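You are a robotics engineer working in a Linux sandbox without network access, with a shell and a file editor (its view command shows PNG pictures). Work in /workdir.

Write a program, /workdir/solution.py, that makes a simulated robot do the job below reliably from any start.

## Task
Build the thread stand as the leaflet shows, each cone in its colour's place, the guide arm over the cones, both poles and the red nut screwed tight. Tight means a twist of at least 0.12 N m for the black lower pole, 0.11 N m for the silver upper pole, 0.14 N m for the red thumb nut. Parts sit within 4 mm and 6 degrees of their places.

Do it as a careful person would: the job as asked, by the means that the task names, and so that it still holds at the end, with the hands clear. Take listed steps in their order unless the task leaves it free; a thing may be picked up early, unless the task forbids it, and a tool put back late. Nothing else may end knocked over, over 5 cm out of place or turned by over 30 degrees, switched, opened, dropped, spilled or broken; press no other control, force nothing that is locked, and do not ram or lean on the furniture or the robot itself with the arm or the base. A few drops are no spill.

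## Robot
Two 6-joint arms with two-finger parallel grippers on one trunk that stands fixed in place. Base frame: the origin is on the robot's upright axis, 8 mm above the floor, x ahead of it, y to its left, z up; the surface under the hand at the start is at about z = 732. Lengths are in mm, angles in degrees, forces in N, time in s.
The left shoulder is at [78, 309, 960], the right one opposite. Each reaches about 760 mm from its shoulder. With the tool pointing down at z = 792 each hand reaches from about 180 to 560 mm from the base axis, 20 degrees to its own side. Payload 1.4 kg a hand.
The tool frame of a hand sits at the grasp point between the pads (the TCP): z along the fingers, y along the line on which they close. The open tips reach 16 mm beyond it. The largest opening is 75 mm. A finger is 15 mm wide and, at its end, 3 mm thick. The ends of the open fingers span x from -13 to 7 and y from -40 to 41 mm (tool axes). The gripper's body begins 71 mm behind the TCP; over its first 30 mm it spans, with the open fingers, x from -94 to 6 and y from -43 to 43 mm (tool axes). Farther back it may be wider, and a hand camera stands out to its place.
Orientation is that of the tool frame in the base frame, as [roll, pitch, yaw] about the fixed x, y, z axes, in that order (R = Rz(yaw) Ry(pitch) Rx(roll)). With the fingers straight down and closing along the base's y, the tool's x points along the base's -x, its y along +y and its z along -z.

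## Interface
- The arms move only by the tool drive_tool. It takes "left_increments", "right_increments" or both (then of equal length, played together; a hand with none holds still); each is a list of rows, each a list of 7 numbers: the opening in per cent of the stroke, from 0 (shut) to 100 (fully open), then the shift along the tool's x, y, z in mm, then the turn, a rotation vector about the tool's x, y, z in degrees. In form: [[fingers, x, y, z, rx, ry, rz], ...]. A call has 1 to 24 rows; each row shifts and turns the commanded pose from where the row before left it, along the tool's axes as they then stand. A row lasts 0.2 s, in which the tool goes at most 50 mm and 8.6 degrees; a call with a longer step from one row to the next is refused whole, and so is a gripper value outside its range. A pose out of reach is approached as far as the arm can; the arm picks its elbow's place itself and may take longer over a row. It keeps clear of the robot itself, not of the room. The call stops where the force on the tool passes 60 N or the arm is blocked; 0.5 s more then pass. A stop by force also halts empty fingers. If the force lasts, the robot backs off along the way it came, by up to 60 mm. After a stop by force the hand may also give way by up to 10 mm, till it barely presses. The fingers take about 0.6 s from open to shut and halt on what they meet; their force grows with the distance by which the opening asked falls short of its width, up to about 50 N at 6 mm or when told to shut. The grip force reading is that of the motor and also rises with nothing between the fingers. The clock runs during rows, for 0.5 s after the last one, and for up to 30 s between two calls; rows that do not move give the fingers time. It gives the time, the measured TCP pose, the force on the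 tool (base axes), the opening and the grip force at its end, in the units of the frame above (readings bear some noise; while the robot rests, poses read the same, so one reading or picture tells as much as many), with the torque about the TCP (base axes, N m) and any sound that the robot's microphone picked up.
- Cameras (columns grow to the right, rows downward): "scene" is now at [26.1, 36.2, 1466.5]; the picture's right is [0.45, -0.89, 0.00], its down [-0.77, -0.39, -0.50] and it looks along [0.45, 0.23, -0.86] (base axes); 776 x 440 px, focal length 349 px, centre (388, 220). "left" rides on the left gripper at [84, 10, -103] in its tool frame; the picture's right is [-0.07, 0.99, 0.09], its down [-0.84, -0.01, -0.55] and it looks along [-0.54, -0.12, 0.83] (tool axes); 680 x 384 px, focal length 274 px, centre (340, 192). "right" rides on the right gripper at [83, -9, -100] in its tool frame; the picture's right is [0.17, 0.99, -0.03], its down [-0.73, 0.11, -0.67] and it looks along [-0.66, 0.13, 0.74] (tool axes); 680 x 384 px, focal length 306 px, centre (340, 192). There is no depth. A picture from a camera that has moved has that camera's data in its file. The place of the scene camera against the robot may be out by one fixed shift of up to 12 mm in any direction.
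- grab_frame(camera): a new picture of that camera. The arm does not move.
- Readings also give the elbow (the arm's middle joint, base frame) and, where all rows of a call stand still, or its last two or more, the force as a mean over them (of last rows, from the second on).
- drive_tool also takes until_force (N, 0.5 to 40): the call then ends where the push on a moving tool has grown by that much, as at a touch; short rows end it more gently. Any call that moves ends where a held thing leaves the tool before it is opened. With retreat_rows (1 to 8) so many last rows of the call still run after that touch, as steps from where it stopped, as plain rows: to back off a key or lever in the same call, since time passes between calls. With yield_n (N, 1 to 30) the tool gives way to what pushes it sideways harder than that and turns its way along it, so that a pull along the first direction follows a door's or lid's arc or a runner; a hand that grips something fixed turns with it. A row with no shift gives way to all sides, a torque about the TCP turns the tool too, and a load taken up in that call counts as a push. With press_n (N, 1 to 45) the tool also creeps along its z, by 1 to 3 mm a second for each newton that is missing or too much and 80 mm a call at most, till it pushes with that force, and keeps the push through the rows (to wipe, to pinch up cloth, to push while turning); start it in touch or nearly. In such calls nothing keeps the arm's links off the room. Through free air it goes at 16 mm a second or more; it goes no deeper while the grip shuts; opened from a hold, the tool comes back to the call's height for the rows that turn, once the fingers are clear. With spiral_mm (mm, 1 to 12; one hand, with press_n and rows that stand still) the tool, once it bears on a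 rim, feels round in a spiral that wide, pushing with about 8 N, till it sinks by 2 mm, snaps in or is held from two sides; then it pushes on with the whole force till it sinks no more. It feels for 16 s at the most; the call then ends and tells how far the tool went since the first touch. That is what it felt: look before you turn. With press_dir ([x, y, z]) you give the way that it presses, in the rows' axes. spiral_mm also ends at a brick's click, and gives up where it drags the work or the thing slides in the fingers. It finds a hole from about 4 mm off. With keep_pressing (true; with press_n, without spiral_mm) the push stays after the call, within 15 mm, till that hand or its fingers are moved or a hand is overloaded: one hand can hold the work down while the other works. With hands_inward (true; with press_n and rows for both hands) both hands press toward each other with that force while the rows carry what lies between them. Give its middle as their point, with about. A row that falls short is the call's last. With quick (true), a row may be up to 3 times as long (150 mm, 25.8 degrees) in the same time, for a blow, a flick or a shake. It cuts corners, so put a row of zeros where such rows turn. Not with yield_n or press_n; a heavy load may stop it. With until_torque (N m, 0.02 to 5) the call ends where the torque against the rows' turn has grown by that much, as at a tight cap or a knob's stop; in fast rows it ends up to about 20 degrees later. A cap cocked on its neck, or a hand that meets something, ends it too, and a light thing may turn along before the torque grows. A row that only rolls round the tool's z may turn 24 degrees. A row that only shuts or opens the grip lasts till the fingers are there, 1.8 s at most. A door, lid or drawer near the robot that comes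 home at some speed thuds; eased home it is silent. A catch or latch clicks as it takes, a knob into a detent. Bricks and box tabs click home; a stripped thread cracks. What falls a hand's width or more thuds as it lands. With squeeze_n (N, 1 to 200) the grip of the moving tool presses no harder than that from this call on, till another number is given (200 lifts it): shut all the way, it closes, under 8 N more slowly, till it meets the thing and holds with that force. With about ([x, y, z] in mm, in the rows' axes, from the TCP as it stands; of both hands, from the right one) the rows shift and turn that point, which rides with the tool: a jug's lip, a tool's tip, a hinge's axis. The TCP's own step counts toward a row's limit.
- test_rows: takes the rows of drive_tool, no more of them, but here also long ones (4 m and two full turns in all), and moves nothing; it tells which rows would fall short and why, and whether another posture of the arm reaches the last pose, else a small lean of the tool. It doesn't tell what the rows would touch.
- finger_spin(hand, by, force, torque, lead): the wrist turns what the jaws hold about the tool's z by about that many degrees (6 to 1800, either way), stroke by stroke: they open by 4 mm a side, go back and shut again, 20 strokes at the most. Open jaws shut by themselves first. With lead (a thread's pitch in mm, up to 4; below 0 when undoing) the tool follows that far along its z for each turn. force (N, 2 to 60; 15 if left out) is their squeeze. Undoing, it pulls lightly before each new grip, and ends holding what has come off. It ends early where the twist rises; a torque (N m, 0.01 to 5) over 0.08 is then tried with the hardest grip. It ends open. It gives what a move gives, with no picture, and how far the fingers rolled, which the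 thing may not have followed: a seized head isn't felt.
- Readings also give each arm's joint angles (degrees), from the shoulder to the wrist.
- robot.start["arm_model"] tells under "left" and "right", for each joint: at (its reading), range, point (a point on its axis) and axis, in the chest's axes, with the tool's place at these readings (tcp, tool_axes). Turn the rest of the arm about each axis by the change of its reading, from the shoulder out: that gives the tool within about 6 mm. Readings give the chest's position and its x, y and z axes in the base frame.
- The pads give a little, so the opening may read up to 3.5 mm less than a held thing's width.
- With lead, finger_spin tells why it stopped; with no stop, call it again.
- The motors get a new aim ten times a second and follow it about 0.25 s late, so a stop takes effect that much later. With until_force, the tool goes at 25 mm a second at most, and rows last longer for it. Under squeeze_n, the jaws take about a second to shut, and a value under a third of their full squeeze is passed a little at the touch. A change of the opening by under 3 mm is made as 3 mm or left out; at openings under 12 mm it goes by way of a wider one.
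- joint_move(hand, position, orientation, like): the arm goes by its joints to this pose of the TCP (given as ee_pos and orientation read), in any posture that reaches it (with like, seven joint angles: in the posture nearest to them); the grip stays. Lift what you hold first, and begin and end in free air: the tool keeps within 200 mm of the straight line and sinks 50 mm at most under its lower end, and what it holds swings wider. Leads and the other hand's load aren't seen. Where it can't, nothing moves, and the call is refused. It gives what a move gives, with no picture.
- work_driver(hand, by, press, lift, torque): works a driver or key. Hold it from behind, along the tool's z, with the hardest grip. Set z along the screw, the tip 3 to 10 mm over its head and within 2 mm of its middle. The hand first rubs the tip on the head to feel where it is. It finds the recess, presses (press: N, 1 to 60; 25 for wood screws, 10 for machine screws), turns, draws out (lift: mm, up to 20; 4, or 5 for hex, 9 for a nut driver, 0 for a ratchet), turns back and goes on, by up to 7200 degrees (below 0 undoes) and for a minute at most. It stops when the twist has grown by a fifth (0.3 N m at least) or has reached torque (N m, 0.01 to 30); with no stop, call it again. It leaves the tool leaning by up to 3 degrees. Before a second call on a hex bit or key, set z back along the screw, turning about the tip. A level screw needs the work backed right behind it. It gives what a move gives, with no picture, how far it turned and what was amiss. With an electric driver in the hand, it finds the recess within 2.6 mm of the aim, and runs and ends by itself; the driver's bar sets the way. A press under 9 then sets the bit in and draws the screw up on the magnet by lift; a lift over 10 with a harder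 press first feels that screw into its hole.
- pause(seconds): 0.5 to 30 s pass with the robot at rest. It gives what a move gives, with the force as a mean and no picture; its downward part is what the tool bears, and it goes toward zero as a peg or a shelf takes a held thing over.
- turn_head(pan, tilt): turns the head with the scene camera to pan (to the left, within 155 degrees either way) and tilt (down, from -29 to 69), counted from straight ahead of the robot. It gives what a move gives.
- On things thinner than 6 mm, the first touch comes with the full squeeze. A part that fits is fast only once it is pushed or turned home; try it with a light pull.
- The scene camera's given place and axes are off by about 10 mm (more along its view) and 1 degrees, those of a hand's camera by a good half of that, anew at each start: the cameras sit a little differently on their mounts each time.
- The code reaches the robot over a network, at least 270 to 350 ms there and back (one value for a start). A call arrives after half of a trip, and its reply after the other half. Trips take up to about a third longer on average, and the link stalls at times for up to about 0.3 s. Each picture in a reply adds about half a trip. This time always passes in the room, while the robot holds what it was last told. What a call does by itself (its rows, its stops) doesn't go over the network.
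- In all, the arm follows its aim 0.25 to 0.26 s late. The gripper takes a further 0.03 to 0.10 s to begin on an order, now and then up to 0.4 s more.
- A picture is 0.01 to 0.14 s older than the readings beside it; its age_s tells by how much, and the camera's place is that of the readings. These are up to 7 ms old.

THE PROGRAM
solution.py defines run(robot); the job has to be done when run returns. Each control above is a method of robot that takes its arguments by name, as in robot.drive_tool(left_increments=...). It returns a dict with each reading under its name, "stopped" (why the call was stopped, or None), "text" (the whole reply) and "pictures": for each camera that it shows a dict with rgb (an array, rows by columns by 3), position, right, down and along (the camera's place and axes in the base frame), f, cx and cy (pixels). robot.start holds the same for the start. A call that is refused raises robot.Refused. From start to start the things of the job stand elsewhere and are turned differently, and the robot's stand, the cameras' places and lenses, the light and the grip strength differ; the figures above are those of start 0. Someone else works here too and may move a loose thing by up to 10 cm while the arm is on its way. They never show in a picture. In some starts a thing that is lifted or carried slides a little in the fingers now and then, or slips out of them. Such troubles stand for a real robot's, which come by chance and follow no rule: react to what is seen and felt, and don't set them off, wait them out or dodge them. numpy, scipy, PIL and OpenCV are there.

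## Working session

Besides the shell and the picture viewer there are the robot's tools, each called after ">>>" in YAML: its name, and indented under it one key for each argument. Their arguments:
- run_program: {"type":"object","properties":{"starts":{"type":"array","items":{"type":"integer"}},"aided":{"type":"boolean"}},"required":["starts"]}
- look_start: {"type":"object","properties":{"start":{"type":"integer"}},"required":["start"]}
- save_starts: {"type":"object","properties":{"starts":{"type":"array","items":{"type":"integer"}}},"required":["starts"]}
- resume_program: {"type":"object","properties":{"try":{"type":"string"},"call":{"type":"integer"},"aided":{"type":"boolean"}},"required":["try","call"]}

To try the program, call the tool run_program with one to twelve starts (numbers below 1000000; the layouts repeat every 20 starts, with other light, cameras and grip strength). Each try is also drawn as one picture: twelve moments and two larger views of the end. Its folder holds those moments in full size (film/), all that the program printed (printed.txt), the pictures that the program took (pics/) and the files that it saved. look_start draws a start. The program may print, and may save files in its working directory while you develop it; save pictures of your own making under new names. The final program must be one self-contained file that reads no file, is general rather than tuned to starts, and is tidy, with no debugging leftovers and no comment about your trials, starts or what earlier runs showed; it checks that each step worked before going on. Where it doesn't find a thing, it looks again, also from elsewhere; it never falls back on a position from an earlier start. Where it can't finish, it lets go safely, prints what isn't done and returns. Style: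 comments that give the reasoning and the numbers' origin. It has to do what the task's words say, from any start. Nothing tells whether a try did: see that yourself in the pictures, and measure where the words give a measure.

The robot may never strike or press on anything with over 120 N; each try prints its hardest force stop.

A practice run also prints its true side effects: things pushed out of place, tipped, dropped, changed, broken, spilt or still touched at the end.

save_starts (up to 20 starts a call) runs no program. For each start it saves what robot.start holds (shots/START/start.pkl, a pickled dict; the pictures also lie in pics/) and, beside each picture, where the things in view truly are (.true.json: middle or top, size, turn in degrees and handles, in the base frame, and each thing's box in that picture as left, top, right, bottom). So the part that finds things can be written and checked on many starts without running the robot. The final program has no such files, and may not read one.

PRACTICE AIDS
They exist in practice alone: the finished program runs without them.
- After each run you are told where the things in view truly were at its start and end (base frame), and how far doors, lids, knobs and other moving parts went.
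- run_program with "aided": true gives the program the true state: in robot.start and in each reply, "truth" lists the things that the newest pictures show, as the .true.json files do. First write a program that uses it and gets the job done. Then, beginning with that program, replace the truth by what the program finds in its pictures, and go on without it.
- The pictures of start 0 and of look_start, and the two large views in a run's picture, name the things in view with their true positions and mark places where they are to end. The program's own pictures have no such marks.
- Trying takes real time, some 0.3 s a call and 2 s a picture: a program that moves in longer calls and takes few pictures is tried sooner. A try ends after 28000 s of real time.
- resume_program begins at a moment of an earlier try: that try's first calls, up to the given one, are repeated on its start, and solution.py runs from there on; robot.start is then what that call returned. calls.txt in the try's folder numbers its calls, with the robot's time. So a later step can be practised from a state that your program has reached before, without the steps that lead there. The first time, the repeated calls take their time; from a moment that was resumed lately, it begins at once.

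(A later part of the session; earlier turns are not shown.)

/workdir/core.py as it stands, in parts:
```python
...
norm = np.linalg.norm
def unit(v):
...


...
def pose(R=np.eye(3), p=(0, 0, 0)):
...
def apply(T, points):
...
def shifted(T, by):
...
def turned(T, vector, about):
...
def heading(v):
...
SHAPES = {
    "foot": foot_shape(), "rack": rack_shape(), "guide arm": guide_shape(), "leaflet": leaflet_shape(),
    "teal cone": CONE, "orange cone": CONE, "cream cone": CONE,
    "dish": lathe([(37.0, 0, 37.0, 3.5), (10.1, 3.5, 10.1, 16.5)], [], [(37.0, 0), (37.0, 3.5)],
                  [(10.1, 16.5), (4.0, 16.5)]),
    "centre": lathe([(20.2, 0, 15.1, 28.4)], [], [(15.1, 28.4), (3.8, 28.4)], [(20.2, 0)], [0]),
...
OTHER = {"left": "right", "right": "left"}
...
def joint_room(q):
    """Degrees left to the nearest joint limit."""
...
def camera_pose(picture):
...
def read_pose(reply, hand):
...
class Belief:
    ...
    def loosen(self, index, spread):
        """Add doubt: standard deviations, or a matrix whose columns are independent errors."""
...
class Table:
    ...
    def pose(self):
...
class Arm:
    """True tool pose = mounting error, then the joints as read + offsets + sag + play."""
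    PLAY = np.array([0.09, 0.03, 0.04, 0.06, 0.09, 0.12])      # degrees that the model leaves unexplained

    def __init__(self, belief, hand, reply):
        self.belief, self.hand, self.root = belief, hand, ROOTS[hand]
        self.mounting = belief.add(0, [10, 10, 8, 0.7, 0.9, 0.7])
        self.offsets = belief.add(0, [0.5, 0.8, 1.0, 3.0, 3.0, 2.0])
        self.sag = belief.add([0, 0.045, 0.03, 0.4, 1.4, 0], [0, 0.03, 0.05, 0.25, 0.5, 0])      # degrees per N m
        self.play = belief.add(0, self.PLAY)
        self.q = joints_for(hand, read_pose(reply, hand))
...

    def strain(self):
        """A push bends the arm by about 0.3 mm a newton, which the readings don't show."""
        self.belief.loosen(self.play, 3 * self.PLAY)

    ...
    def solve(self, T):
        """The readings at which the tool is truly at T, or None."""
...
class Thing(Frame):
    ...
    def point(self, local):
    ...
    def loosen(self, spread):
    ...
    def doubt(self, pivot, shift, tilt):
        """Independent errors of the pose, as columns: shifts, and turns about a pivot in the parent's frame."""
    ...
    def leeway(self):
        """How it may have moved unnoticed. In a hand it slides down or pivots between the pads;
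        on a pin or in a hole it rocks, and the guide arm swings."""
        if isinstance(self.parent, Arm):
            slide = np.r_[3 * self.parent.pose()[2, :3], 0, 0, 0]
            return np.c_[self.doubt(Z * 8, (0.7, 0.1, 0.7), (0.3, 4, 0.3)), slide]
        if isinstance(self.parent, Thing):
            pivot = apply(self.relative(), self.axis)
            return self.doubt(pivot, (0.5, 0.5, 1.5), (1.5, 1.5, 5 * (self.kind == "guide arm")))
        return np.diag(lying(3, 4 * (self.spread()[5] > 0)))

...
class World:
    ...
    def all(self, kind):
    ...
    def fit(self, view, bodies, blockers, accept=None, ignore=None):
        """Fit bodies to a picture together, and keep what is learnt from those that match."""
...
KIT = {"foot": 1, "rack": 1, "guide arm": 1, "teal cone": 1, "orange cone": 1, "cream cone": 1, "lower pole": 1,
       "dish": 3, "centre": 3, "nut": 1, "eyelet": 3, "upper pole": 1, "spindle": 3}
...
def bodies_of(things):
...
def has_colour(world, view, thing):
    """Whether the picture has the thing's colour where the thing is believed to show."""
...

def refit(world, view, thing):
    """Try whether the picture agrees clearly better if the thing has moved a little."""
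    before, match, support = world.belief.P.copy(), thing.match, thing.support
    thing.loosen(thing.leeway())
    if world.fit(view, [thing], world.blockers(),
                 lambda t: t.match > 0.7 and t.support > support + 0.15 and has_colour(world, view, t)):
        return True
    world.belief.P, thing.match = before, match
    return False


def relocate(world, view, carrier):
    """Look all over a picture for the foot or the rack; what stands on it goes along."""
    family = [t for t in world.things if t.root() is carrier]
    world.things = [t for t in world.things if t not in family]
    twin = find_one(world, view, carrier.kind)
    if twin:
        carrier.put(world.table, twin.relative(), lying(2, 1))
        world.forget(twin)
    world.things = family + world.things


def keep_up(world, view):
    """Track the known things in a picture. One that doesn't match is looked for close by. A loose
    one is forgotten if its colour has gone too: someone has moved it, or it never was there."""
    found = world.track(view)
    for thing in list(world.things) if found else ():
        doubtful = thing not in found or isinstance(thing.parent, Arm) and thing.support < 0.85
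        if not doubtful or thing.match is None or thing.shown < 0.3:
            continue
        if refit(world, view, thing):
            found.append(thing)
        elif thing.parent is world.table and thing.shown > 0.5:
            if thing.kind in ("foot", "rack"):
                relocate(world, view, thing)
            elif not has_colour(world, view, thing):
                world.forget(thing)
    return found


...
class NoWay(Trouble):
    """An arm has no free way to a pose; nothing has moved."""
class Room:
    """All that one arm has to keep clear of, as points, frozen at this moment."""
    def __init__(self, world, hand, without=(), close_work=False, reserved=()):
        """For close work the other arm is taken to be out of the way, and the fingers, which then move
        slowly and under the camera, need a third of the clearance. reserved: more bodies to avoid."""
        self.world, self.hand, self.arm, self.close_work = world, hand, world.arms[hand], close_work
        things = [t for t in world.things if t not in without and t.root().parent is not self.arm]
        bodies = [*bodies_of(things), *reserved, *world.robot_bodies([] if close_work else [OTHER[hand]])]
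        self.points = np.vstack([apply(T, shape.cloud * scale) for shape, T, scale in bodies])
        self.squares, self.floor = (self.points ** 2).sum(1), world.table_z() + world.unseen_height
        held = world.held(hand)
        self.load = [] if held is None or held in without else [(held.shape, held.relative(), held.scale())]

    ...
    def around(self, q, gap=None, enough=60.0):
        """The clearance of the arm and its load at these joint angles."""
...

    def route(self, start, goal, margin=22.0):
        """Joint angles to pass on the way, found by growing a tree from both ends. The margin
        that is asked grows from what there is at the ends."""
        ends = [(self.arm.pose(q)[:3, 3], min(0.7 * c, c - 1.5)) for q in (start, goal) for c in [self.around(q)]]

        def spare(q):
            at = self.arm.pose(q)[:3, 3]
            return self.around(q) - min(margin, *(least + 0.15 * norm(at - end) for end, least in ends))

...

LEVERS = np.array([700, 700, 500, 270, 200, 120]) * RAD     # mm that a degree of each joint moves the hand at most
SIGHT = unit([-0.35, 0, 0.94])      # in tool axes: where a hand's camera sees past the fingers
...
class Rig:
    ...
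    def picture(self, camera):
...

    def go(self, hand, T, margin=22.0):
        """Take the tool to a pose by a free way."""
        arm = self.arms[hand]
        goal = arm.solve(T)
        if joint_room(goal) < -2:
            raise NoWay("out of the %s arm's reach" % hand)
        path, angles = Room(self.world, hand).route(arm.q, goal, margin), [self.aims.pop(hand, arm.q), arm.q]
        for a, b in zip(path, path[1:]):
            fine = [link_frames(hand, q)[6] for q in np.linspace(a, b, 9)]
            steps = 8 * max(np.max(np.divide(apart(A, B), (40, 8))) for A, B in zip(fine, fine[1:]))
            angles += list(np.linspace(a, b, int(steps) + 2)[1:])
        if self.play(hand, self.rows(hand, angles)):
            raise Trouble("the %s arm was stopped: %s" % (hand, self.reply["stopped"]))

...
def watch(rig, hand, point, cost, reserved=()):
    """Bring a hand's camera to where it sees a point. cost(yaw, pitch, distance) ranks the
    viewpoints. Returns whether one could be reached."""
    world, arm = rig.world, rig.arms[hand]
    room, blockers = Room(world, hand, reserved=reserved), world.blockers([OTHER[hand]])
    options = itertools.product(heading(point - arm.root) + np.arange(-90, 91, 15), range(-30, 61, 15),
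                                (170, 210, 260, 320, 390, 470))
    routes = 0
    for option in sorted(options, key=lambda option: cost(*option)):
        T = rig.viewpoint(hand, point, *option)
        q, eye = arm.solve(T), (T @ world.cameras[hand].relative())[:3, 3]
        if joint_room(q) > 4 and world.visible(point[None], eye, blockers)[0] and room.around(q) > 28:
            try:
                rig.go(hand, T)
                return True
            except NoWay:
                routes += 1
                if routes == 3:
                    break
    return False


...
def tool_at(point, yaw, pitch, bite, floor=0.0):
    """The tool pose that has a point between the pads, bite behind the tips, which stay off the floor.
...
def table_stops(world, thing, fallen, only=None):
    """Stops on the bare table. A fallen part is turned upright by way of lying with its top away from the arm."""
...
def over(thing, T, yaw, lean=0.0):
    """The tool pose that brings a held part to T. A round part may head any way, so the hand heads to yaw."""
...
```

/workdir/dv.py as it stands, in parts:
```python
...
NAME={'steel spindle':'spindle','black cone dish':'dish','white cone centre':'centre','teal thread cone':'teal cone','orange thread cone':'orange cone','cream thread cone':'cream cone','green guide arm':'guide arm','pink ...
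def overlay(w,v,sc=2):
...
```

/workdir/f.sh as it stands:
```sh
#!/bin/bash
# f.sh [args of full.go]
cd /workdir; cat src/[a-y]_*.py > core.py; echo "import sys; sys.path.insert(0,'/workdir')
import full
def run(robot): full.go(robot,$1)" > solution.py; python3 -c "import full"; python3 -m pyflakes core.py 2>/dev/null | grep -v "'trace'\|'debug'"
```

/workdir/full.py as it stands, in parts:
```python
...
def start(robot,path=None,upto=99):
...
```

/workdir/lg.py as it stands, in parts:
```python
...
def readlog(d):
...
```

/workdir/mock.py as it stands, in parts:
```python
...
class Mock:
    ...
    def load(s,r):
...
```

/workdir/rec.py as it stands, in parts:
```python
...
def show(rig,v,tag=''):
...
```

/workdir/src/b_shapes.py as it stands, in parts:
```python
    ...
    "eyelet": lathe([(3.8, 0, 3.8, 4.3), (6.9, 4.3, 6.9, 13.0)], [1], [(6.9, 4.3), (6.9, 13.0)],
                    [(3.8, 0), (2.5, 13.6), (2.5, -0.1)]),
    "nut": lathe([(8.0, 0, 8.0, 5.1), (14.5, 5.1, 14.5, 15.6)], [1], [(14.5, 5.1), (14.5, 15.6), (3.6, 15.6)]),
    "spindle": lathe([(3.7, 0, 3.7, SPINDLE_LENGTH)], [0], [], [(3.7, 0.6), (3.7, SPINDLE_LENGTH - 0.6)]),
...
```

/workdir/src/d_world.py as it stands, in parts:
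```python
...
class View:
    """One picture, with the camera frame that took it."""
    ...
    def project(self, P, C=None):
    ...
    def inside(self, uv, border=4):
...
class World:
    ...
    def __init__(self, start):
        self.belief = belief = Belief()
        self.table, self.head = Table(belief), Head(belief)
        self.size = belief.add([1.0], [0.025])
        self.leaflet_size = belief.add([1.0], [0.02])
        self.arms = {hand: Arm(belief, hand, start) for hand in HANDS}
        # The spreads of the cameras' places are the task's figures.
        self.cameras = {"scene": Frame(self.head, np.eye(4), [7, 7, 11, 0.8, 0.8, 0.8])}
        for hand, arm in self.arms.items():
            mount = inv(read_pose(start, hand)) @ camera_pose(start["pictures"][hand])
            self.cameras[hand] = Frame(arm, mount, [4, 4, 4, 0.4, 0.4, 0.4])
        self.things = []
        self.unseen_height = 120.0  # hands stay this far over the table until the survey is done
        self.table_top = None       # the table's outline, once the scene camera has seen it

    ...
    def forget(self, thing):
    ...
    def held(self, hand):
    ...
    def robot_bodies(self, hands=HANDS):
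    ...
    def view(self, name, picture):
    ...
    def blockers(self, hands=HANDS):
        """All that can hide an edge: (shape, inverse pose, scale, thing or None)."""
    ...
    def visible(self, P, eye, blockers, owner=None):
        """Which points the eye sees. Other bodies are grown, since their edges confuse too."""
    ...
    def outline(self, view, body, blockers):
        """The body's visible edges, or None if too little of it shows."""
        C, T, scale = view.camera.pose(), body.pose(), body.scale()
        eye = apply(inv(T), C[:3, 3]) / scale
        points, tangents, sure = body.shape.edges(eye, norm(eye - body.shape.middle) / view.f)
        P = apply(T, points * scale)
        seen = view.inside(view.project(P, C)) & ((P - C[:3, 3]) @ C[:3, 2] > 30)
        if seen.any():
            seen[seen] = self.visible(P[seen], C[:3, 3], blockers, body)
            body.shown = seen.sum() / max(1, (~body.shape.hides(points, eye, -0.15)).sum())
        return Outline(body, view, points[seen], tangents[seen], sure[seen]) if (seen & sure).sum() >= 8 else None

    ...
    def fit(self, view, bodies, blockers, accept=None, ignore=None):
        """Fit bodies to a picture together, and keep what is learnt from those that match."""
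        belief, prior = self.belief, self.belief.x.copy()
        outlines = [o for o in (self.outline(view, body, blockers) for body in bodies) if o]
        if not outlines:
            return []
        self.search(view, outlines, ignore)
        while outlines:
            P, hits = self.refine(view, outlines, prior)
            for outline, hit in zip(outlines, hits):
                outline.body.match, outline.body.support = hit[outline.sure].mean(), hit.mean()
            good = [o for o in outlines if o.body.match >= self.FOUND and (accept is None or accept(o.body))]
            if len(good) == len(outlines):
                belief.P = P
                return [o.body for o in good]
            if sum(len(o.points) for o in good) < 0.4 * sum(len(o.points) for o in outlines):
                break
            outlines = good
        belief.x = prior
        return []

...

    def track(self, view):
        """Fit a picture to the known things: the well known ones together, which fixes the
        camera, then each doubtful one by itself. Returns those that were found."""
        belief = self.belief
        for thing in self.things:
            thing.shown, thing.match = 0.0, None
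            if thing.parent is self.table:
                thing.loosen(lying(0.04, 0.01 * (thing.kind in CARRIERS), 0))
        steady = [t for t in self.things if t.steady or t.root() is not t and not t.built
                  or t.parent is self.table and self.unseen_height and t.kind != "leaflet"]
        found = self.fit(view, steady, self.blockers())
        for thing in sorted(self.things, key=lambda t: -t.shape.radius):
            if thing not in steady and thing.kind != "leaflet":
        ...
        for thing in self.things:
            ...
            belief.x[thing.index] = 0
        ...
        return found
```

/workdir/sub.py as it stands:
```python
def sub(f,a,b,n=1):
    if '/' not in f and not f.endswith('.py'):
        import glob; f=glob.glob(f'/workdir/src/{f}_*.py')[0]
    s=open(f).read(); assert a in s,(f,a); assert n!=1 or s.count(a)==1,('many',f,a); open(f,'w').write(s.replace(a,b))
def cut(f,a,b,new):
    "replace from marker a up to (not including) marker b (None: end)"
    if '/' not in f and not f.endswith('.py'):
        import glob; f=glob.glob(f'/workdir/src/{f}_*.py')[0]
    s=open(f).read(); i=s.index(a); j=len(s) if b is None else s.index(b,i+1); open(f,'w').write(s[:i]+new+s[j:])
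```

View /tmp/m.png

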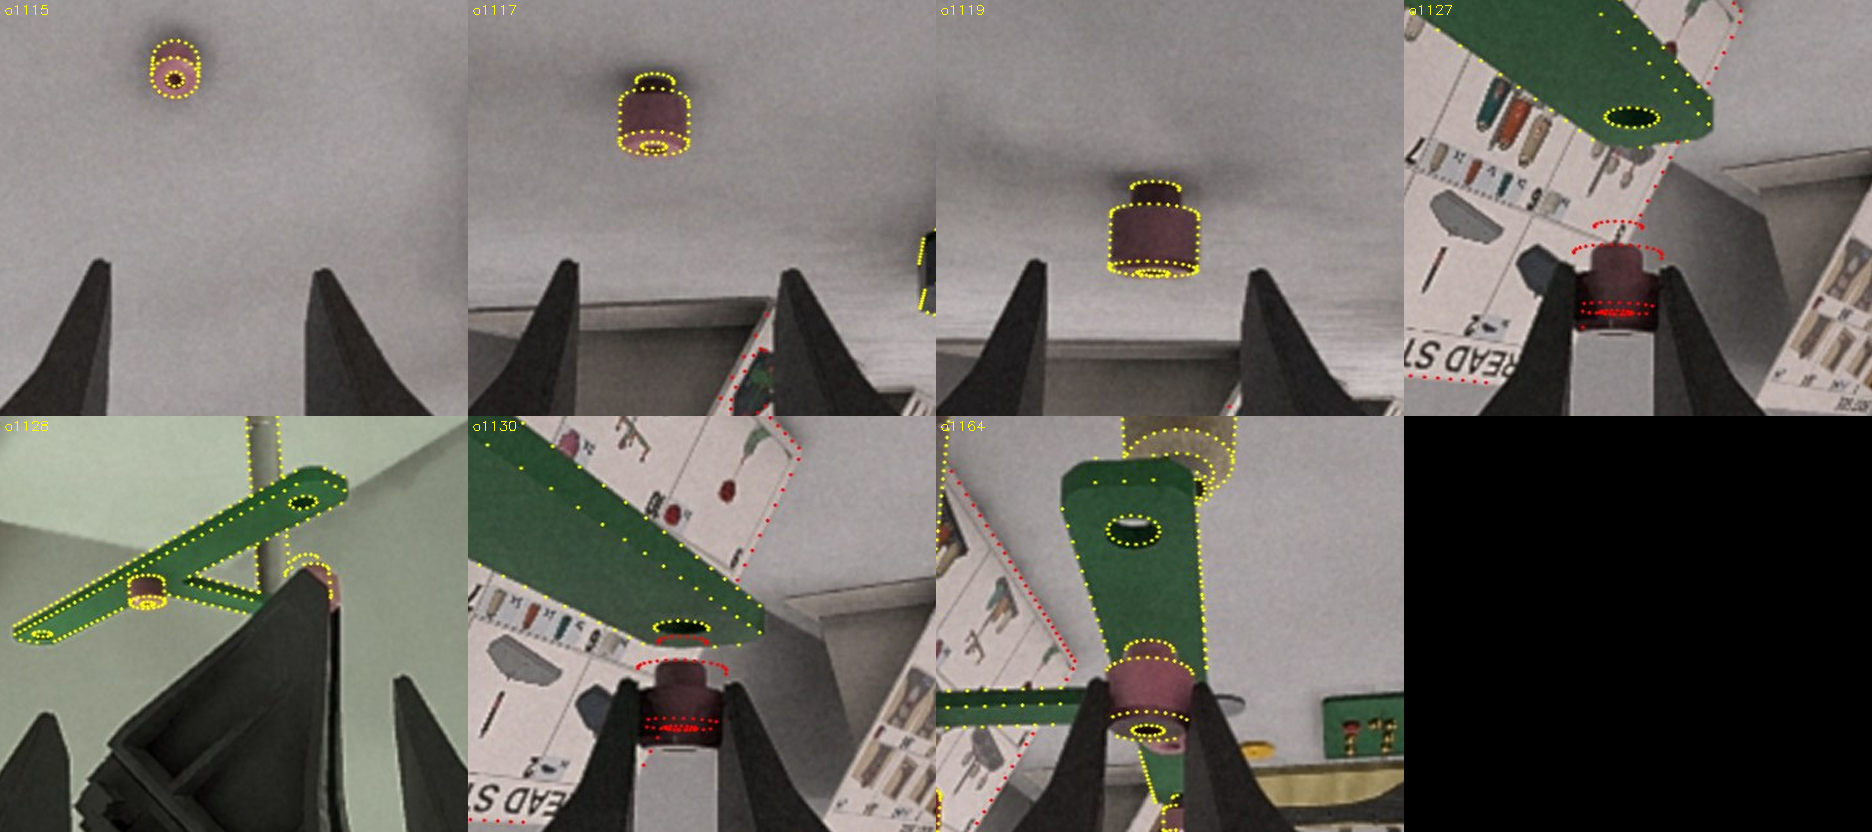

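```bash
cd /workdir; cat > inhand.py <<'E'
"""true place of a kind in the (read) tool frame over time"""
import sys;sys.path[:0]=['/workdir']
from lg import *
d,h,kind,lo,hi=sys.argv[1],sys.argv[2],sys.argv[3],int(sys.argv[4]),int(sys.argv[5])
for n,name,kw,r in readlog(d):
    if lo<=n<=hi and h+'_increments' in kw:
        T=read_pose(r,h);c=[t for t in r.get('truth',[]) if NAME.get(t['name'])==kind]
        if c:
            t=min(c,key=lambda t:norm(t['centre']-T[:3,3]));print(n,t['centre'],t.get('tilt'),'tcp',T[:3,3],'local',apply(inv(T),t['centre']).round(1),r[h+'_force'],r[h+'_finger_gap'])
E
python inhand.py 016_start105 right eyelet 1118 1131;  python inhand.py 016_start105 right eyelet 1154 1166
```

```text
1118 [620.0, -199.0, 739.0] 0 tcp [ 618.7 -204.4  761. ] local [12.9  2.9 18.4] [-5.9, -0.2, 2.3] 31.8
1120 [620.0, -199.0, 739.0] 0 tcp [ 620.6 -203.4  757.6] local [11.5  3.8 14.8] [-3.0, -1.0, 2.5] 31.8
1121 [620.0, -199.0, 739.0] 0 tcp [ 618.5 -203.9  754.5] local [ 8.2  2.  14. ] [-0.2, 0.0, 0.6] 31.8
1122 [620.0, -199.0, 739.0] 0 tcp [ 618.6 -204.1  754.5] local [ 8.1  2.2 14.1] [0.4, -0.1, 0.4] 31.8
1123 [622.0, -199.0, 742.0] 1 tcp [ 619.5 -205.   754.9] local [ 5.3  1.5 13.3] [-1.6, 0.3, -0.2] 13.4
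1124 [620.0, -199.0, 768.0] 0 tcp [ 618.2 -204.8  781.6] local [ 6.1  2.  13.4] [6.0, 0.4, -3.2] 13.4
1125 [528.0, 84.0, 1015.0] 1 tcp [ 524.3   81.5 1033. ] local [10.9 -0.3 15. ] [7.3, 3.9, 3.2] 13.4
1129 [527.0, 86.0, 1000.0] 1 tcp [ 523.4   83.4 1018.4] local [11.2 -0.3 15.2] [8.8, 6.8, 3.2] 13.4
1131 [527.0, 86.0, 1000.0] 1 tcp [ 523.6   83.9 1018.2] local [11.5 -0.5 14.7] [8.6, 5.5, 3.2] 13.4
1154 [264.0, -130.0, 739.0] 0 tcp [ 263.9 -161.   804. ] local [12.9  1.5 70.8] [-0.5, 0.4, 2.5] 31.4
1156 [264.0, -130.0, 739.0] 0 tcp [ 263.7 -128.2  756.2] local [11.8  0.6 12.6] [-1.4, -1.1, 3.2] 31.4
1158 [264.0, -130.0, 739.0] 0 tcp [ 263.8 -129.3  755.7] local [10.6  0.6 12.9] [-2.3, -0.9, 2.2] 31.4
1159 [264.0, -130.0, 739.0] 0 tcp [ 265.2 -129.5  756.6] local [10.8  2.1 13.8] [-0.1, 0.4, -2.7] 31.4
1160 [265.0, -130.0, 739.0] 2 tcp [ 266.  -129.8  756.6] local [10.6  1.9 14. ] [0.4, 0.4, 0.1] 13.0
1161 [265.0, -130.0, 767.0] 2 tcp [ 267.8 -130.2  785.2] local [10.5  3.7 14.7] [-1.0, 1.3, -2.5] 13.0
1162 [484.0, -78.0, 1013.0] 2 tcp [ 486.8  -80.  1030.8] local [ 9.9  4.1 14.7] [-6.7, -1.6, -4.3] 13.0
1166 [486.0, -80.0, 993.0] 1 tcp [ 488.6  -83.5 1011.9] local [ 9.3  4.6 16.4] [7.7, 2.6, 2.4] 13.0
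```

```bash
cd /workdir; grep -h -B1 'done 18' runs/016*/d/out.txt | grep left; grep -A2 'done 19' runs/016*/d/out.txt | grep 'stroke 0'; cat > /tmp/b.py <<'E'
import sys;sys.path[:0]=['/workdir']
from lg import *
n,rig,res=pickle.load(open('runs/016_start102/d/ck_830.pkl','rb'));w=rig.world
h='left';a=rig.arms[h];t=w.held(h);room=Room(w,h);print(a.pose()[:3,3],a.q,room.around(a.q),t.pose()[:3,3],w.one('foot').pose()[:3,3],heading(w.one('foot').pose()[:3,0]),heading(t.pose()[:3,0]))
for s in table_stops(w,t,False,[rig.holds[h]]):
    if s.ways:
        T=shifted(over(t,s.pose,*s.ways[rig.holds[h]][1:]),Z*25);q=a.solve(T);print(s.pose[:3,3],heading(s.pose[:3,0]),s.ways.values(),q,room.around(q))
        t0=time.time()
        try: print(len(room.route(a.q,q)))
        except NoWay: print('noway')
        print(time.time()-t0)
print([round(room.around(a.solve(shifted(a.pose(),Z*z)))) for z in range(0,300,20)])
E
python /tmp/b.py
```

```text
916    left [ 0.2   0.12 -1.82] m 0.90 F [-0.5, 0.0, -2.6] 46.4
864    left [-0.07 -0.66 -1.72] m 0.87 F [5.0, 2.3, 2.2] 46.4
934    left [-0.01 -0.92 -1.21] m 0.80 F [4.2, -0.1, 1.5] 46.0
runs/016_start103/d/out.txt-929  stroke 0 0.09 7.9 0.7215189873417721 None
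runs/016_start105/d/out.txt-878  stroke 0 0.19 8.0 0.6160714285714286 None
runs/016_start106/d/out.txt-978  stroke 0 0.15 7.8 0.8470588235294118 None
[300.43 197.18 786.71] [-44.01  17.89 137.62  26.28  40.42 -90.18] 12.819796366754181 [337.9  186.73 765.13] [502.42 203.05 736.22] -91.17316761523584 65.9618274083514
[389.92 500.13 736.22] 31.218402764346376 dict_values([(np.float64(8.170904251570406), np.float64(11.218402764346376), np.float64(0.0))]) [ 41.09  21.51 139.12 -17.43 -19.89  23.59] 24.98696528283665
noway
3.499972105026245
[389.87 499.92 736.22] 121.21840276434638 dict_values([(np.float64(19.44436761341521), np.float64(101.21840276434638), np.float64(0.0))]) [ 14.48  28.8  121.4   28.7   41.23 -85.83] 24.991660935954542
4
0.19541621208190918
[13, 18, 3, 2, 1, 1, 21, 41, 60, 60, 60, 60, 60, 60, 60]
```

```bash
cd /workdir; cat > jumps.py <<'E'
"""things that move while no hand is near"""
import sys;sys.path[:0]=['/workdir']
from lg import *
for d in sys.argv[1:]:
    L=readlog(d);known={}
    print('##',d,[(NAME[t['name']],t['centre'],t['tilt']) for t in L[0][3].get('truth',[]) if t['name'] in NAME and t.get('tilt',0)>5])
    for n,name,kw,r in L:
        if 'left_ee_pos' in r: H=[np.array(r[h+'_ee_pos']) for h in HANDS]
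        for t in r.get('truth',[]):
            if 'centre' not in t: continue
            c=np.array(t['centre']);K=known.setdefault(t['name'],[])
            if not K or min(norm(np.array(K)-c,axis=1))>6:
                K.append(c)
                if n>12 and len(K)>KIT.get(NAME.get(t['name']),9) and min(norm(c-h) for h in H)>75: print(n,t['name'],c,t.get('tilt'))
E
python jumps.py 016_start10{2,3,5,6,7}
```

```text
## 016_start102 []
## 016_start103 []
1136 pink thread eyelet [ 630.  110. 1001.] 0
## 016_start105 []
212 black lower pole [577. -15. 827.] 0
543 white cone centre [569. 416. 746.] 0
## 016_start106 []
1113 pink thread eyelet [300. -75. 742.] 0
1212 pink thread eyelet [467. 137. 983.] 0
## 016_start107 [('eyelet', [423.0, 18.0, 737.0], 90)]
333 black lower pole [593. 201. 827.] 0
350 cream thread cone [373. 549. 784.] 0
```

```bash
cd /workdir; cat tr.py | head -20; cat > /tmp/b.py <<'E'
import sys;sys.path[:0]=['/workdir']
from lg import *
o=[]
for p in sorted(glob.glob('shots/*/start.pkl')):
    s=pickle.load(open(p,'rb'))
    for h in HANDS:
        M=inv(read_pose(s,h))@camera_pose(s['pictures'][h])
        for pitch in np.arange(70,20,-.5):
            T=tool_at(Z*9,0,pitch,0)
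            if apply(T@M,CAMERA_BOX.cloud)[:,2].min()>3.5: break
        o.append((pitch,534+255*np.sin(pitch*RAD)-48*np.cos(pitch*RAD),*M[:3,3],norm(M[:3,3])))
o=np.array(o);print(np.percentile(o,[0,10,25,50,75,90,100],axis=0));print(s['arm_model']['left'])
E
python /tmp/b.py
```

```text
import json,pickle,collections
import numpy as np
def truth(i):
    out=[]
    for c in ['scene','left','right']:
        for t in json.load(open(f'shots/{i}/pics/000_{c}.true.json'))['things']:
            if not any(o['name']==t['name'] and o.get('centre')==t.get('centre') for o in out): out.append(t)
    return out
if __name__=='__main__':
    D=collections.defaultdict(list)
    for i in range(20):
        for t in truth(i): D[t['name']].append((i,t))
    for n,l in D.items():
        c=np.array([t['centre'] for i,t in l]); s=np.array([t['size'] for i,t in l])
        print(n,len(l),'c',c.min(0),c.max(0),'size',s.min(0),s.max(0),'tilt',set(t['tilt'] for i,t in l), set(k for i,t in l for k in t)-{'name','centre','size','yaw','tilt','foot_top_z','box'})
    for i in range(20):
        s=pickle.load(open(f'shots/{i}/start.pkl','rb'))
        T=truth(i)
        g=[t for t in T if 'guide' in t['name']][0]
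        print(i,s['left_ee_pos'],s['right_ee_pos'],s['head pan, tilt'],g['centre'],g['yaw'],g['foot_top_z'],[s['pictures'][c]['f'] for c in ['scene','left','right']])
[[  49.5   696.73   75.86  -14.72 -104.4   125.41]
 [  50.    698.49   77.76  -10.41 -103.26  127.15]
 [  50.5   700.23   79.17   -8.52 -102.57  128.42]
 [  51.5   703.68   81.98   -0.5  -100.62  129.96]
 [  52.    705.39   84.09    9.26  -99.65  132.26]
 [  52.5   707.08   86.32   11.39  -99.08  134.66]
 [  53.5   710.43   88.73   13.62  -97.93  137.08]]
{'at': [-14.75, 6.72, 0.0, 104.78, 68.91, 90.5, -14.59], 'range': [[-148.0, 173.0], [-88.0, 118.0], [0.0, 0.0], [2.0, 175.0], [-88.0, 88.0], [2.0, 178.0], [-118.0, 118.0]], 'point': [[60.0, 300.0, -40.9], [79.3, 305.1, 0.0], [79.3, 305.1, 0.0], [109.2, 312.9, 262.2], [350.9, 376.6, 228.2], [388.6, 386.5, 153.9], [350.1, 376.7, 118.9]], 'axis': [[0.0, 0.0, -1.0], [-0.2546, 0.9671, 0.0], [0.0, 0.0, 0.0], [-0.2546, 0.9671, 0.0], [-0.2546, 0.9671, 0.0], [0.967, 0.2546, -0.0071], [0.0091, -0.0066, 0.9999]], 'slides': [False, False, False, False, False, False, False], 'tcp': [304.9, 377.4, -11.7], 'tool_axes': [[-1.0, -0.0028, 0.0091], [-0.0028, 1.0, 0.0066], [-0.0091, 0.0066, -0.9999]]}
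```

```bash
cd /workdir; cp -r src src_bak2; python - <<'E'
from sub import *
sub('b','''                    [(3.8, 0), (2.5, 13.6), (2.5, -0.1)]),''','''                    [(3.8, 0), (2.5, 13.6), (2.5, -0.1)], [0]),''')
sub('b','''[1], [(14.5, 5.1), (14.5, 15.6), (3.6, 15.6)]),''','''[1], [(14.5, 5.1), (14.5, 15.6), (3.6, 15.6)],
                 [(8.0, 0)], [0]),''')
sub('c','[0.09, 0.03, 0.04, 0.06, 0.09, 0.12]','[0.12, 0.04, 0.06, 0.08, 0.10, 0.12]')
sub('c','self.doubt(Z * 8, (0.7, 0.1, 0.7), (0.3, 4, 0.3))','self.doubt(Z * 8, (1.2, 0.2, 1.2), (0.5, 4, 0.5))')
sub('d','''        seen = view.inside(view.project(P, C)) & ((P - C[:3, 3]) @ C[:3, 2] > 30)''','''        # Closer than 65 mm, the model's own errors would be more than a pixel.
        seen = view.inside(view.project(P, C)) & ((P - C[:3, 3]) @ C[:3, 2] > 65)''')
sub('d','''            if sum(len(o.points) for o in good) < 0.4 * sum(len(o.points) for o in outlines):''','''            if sum(min(len(o.points), 60) for o in good) < 0.35 * sum(min(len(o.points), 60) for o in outlines):''')
sub('d','''    def track(self, view):''','''    def fit_camera(self, view, things):
        """Fit well known things together. If most of them don't match, try again with more play in the arm."""
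        belief, arm, fits = self.belief, view.camera.parent, []
        prior = belief.x, belief.P
        for play in (0, 5):
            belief.x, belief.P = prior[0].copy(), prior[1].copy()
            if play:
                arm.strain(play)
            found = self.fit(view, things, self.blockers())
            shown = [t for t in things if t.match is not None and t.parent is not arm]
            share = np.average([t in found for t in shown], weights=[t.shown for t in shown]) if shown else 1
            fits.append((share - 0.04 * play, found, belief.x, belief.P, [(t.match, t.support) for t in things]))
            if share > 0.65 or arm is self.head:
                break
        _, found, belief.x, belief.P, matches = max(fits, key=lambda fit: fit[0])
        for thing, match in zip(things, matches):
            thing.match, thing.support = match
        return found

    def track(self, view):''')
sub('d','found = self.fit(view, steady, self.blockers())','found = self.fit_camera(view, steady)')
sub('c','''    def strain(self):
        """A push bends the arm by about 0.3 mm a newton, which the readings don't show."""
        self.belief.loosen(self.play, 3 * self.PLAY)''','''    def strain(self, times=3):
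        """A push bends the arm by about 0.3 mm a newton, which the readings don't show."""
        self.belief.loosen(self.play, times * self.PLAY)''')
sub('d','''        self.things = []
''','''        self.things = []
        self.missed = {}            # for a kind, the body of the one that was last missed
''')
cut('e','def refit(','def relocate','''def refit(world, view, thing):
    """Try whether the picture agrees clearly better if the thing has moved a little."""
    before, match, support = world.belief.P.copy(), thing.match, thing.support

    def better(t):
        # Between the fingers it is too dark to go by colour.
        return t.support > support + 0.15 and (isinstance(t.parent, Arm) or t.match > 0.7 and has_colour(world, view, t))

    thing.loosen(thing.leeway())
    if world.fit(view, [thing], world.blockers(), better):
        return True
    world.belief.P, thing.match, thing.support = before, match, support
    return False


''')
cut('e','def keep_up(',None,'''def in_plain_view(view, thing):
    """Whether most of a thing shows, and from above. At a grazing angle, things merge with those behind."""
    return thing.shown > 0.5 and unit(view.camera.pose()[:3, 3] - thing.point(thing.shape.middle))[2] > 0.33


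def keep_up(world, view):
    """Track the known things in a picture. One that doesn't match is looked for close by. A loose
    one is forgotten if its colour has gone too: someone has moved it, or it never was there."""
    found = world.track(view)
    for thing in list(world.things):
        if thing.match is None or thing.shown < 0.3:
            continue
        if isinstance(thing.parent, Arm):
            if (found or thing.parent is view.camera.parent) and thing.support < 0.85 and refit(world, view, thing):
                found.append(thing)
        elif found and thing not in found and (thing.parent is not world.table or in_plain_view(view, thing)):
            if refit(world, view, thing):
                found.append(thing)
            elif thing.kind in ("foot", "rack"):
                relocate(world, view, thing)
            elif thing.parent is world.table and not has_colour(world, view, thing):
                world.missed[thing.kind] = bodies_of([thing])[0]
                world.forget(thing)
    return found
''')
sub('f','''        bodies = [*bodies_of(things), *reserved, *world.robot_bodies([] if close_work else [OTHER[hand]])]
''','''        # A thing that is missed may still be where it was, until it is found again.
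        missed = [body for kind, body in world.missed.items() if len(world.all(kind)) < KIT[kind] and not close_work]
        bodies = [*bodies_of(things), *missed, *reserved, *world.robot_bodies([] if close_work else [OTHER[hand]])]
''')
cut('f','    def route(self','LEVERS = ','''    def route(self, start, goal, margin):
        """Joint angles to pass on the way, found by growing a tree from both ends, or None.
        The margin that is asked grows from what there is at the ends."""
        ends = [(self.arm.pose(q)[:3, 3], min(0.7 * c, c - 1.5)) for q in (start, goal) for c in [self.around(q)]]
        random, trees = np.random.default_rng(0), [[[start]], [[goal]]]

        def spare(q):
            at = self.arm.pose(q)[:3, 3]
            return self.around(q) - min(margin, *(least + 0.007 * margin * norm(at - end) for end, least in ends))

        def passable(a, b):
            length, done = np.abs(b - a) @ LEVERS, 0.0
            while done < length:
                more = spare(a + (b - a) * done / length)
                if more < 0:
                    return False
                done += more + 10
            return True

        def anywhere(wild):
            """Between the ends, with the shoulder leaning back, which lifts the hand and draws it in."""
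            via = start + (goal - start) * np.clip(random.uniform(-0.3, 1.3), 0, 1)
            return via + wild * random.uniform(0.2, 1) * random.normal([0, -25, 0, 0, 0, 0], [20, 15, 20, 20, 15, 15])

        def onward(tree):
            """A short way on from a branch, mostly upward; that gets out of narrow places."""
            T = self.arm.pose(tree[random.integers(len(tree))][-1])
            return self.arm.solve(shifted(turned(T, Z * random.normal(0, 15), T[:3, 3]), random.normal(Z * 45, 40)))

        path = [start, goal] if passable(start, goal) else None
        for attempt in range(400):
            if path:
                break
            via = onward(trees[attempt % 2]) if attempt > 30 and attempt % 3 else anywhere(min(1, 0.3 + attempt / 60))
            if joint_room(via) < 0 or spare(via) < 0:
                continue
            links = []
            for tree in trees:
                near = sorted(tree, key=lambda branch: np.abs(branch[-1] - via) @ LEVERS)[:3]
                link = next((branch for branch in near if passable(branch[-1], via)), None)
                if link:
                    tree.append(link + [via])
                    links.append(link)
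            if len(links) == 2:
                path = links[0] + [via] + links[1][::-1]
        for i in range(len(path or ()) - 2, 0, -1):
            if passable(path[i - 1], path[i + 1]):
                del path[i]
        return path


''')
sub('f','''    def go(self, hand, T, margin=22.0):
        """Take the tool to a pose by a free way."""''','''    def go(self, hand, T):
        """Take the tool to a pose by a free way. A narrow one is taken at half the speed, so as not to cut corners."""''')
sub('f','''        path, angles = Room(self.world, hand).route(arm.q, goal, margin), [self.aims.pop(hand, arm.q), arm.q]
''','''        room = Room(self.world, hand)
        for pace in (1.0, 0.5):
            path = room.route(arm.q, goal, 22 * pace)
            if path:
                break
        else:
            raise NoWay("no free way for the %s arm" % hand)
        angles = [self.aims.pop(hand, arm.q), arm.q]
''')
sub('f','steps = 8 * max(','steps = 8 / pace * max(')
sub('g','''        if joint_room(q) > 4 and world.visible(point[None], eye, blockers)[0] and room.around(q) > 28:''','''        if joint_room(q) > 4 and q[2] > 42 and world.visible(point[None], eye, blockers)[0] and room.around(q) > 28:''')
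E
./f.sh; cat > snapt.py <<'E'
"""re-fit saved pre-view worlds with the present code"""
from lg import *
def load(d,n,L={}):
    if d not in L: L[d]={x[0]:x for x in readlog(d)}
    _,name,kw,r=L[d][n];w=pickle.load(open(f'/workdir/snap/{d}/{n}.pkl','rb'));w.missed={}
    for t in w.things: t.shape=SHAPES[t.kind]
    c=kw['camera'];p=dict(r['pictures'][c]);p['rgb']=cv2.imread(f'/workdir/runs/{d}/'+p['rgb'])[...,::-1]
    return w,View(p,w.cameras[c]),r
if __name__=='__main__':
    import re
    for s in (102,103,105,106,107):
        d=f'016_start{s}'
        for l in open(f'runs/{d}/d/out.txt'):
            m=re.match(r'(\d+) forgot',l)
            if m:
                w,v,r=load(d,int(m[1]));b=list(w.things);f=keep_up(w,v)
                print(s,m[1],len(set(f)),'of',sum(t.match is not None for t in b),[t.kind for t in b if t not in w.things],[(t.kind,round(float(t.match),2)) for t in b if t.match is not None and t not in f][:4])
                cv2.imwrite(f'/tmp/s{s}_{m[1]}.jpg',overlay(w,v))
E
python snapt.py; cat > /tmp/b.py <<'E'
import sys;sys.path[:0]=['/workdir']
from lg import *
n,rig,res=pickle.load(open('runs/016_start102/d/ck_830.pkl','rb'));w=rig.world;w.missed={}
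h='left';a=rig.arms[h];t=w.held(h);room=Room(w,h)
for s in table_stops(w,t,False,[rig.holds[h]]):
    if s.ways:
        T=shifted(over(t,s.pose,*s.ways[rig.holds[h]][1:]),Z*25);q=a.solve(T)
        for m in (22,11): t0=time.time();print(len(room.route(a.q,q,m) or ()),time.time()-t0)
E
python /tmp/b.py
```

```text
102 41 12 of 12 [] []
102 48 0 of 0 [] []
102 287 12 of 13 [] [('dish', 0.45)]
102 296 11 of 12 [] [('dish', 0.45)]
102 306 11 of 12 [] [('dish', 0.33)]
102 321 11 of 12 [] [('dish', 0.44)]
102 330 11 of 12 [] [('dish', 0.44)]
102 342 11 of 12 [] [('dish', 0.44)]
102 356 11 of 12 [] [('dish', 0.44)]
103 31 8 of 10 [] [('guide arm', 0.05), ('cream cone', 0.27)]
103 206 4 of 4 [] []
103 241 4 of 4 [] []
103 251 7 of 7 [] []
103 412 2 of 4 [] [('orange cone', 0.5), ('centre', 0.54)]
103 441 2 of 2 [] []
103 471 1 of 1 [] []
105 12 10 of 12 ['centre'] [('dish', 0.33), ('centre', 0.1)]
105 49 0 of 0 [] []
105 543 4 of 5 ['centre'] [('centre', 0.45)]
105 1137 2 of 2 [] []
105 1139 3 of 3 [] []
105 1142 3 of 3 [] []
105 1145 2 of 2 [] []
106 177 13 of 15 [] [('centre', 0.4), ('eyelet', 0.18)]
106 300 12 of 14 [] [('centre', 0.53), ('centre', 0.83)]
106 319 3 of 4 ['centre'] [('centre', 0.63)]
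106 335 13 of 14 [] [('centre', 0.33)]
106 893 3 of 3 [] []
106 1081 2 of 2 [] []
106 1088 2 of 2 [] []
106 1095 2 of 3 [] [('nut', 0.36)]
106 1114 6 of 7 ['eyelet'] [('eyelet', 0.09)]
107 30 11 of 12 [] [('lower pole', 0.24)]
107 49 0 of 0 [] []
107 375 10 of 11 [] [('cream cone', 0.33)]
107 401 10 of 11 [] [('cream cone', 0.3)]
107 448 19 of 20 ['cream cone'] [('cream cone', 0.4)]
107 462 15 of 16 [] [('eyelet', 0.52)]
107 495 11 of 11 [] []
107 496 13 of 14 [] [('dish', 0.51)]
107 543 8 of 8 [] []
107 693 6 of 6 [] []
107 825 16 of 17 ['eyelet'] [('eyelet', 0.23)]
107 851 4 of 5 [] [('teal cone', 0.43)]
107 862 7 of 7 [] []
107 911 1 of 1 [] []
107 1156 3 of 3 [] []
107 1158 3 of 3 [] []
107 1172 3 of 3 [] []
107 1198 3 of 3 [] []
107 1199 3 of 3 [] []
107 1228 14 of 15 ['nut'] [('nut', 0.59)]
107 1241 0 of 0 [] []
107 1243 0 of 0 [] []
4 0.8658044338226318
4 0.901292085647583
4 0.2179722785949707
3 0.25273966789245605
```

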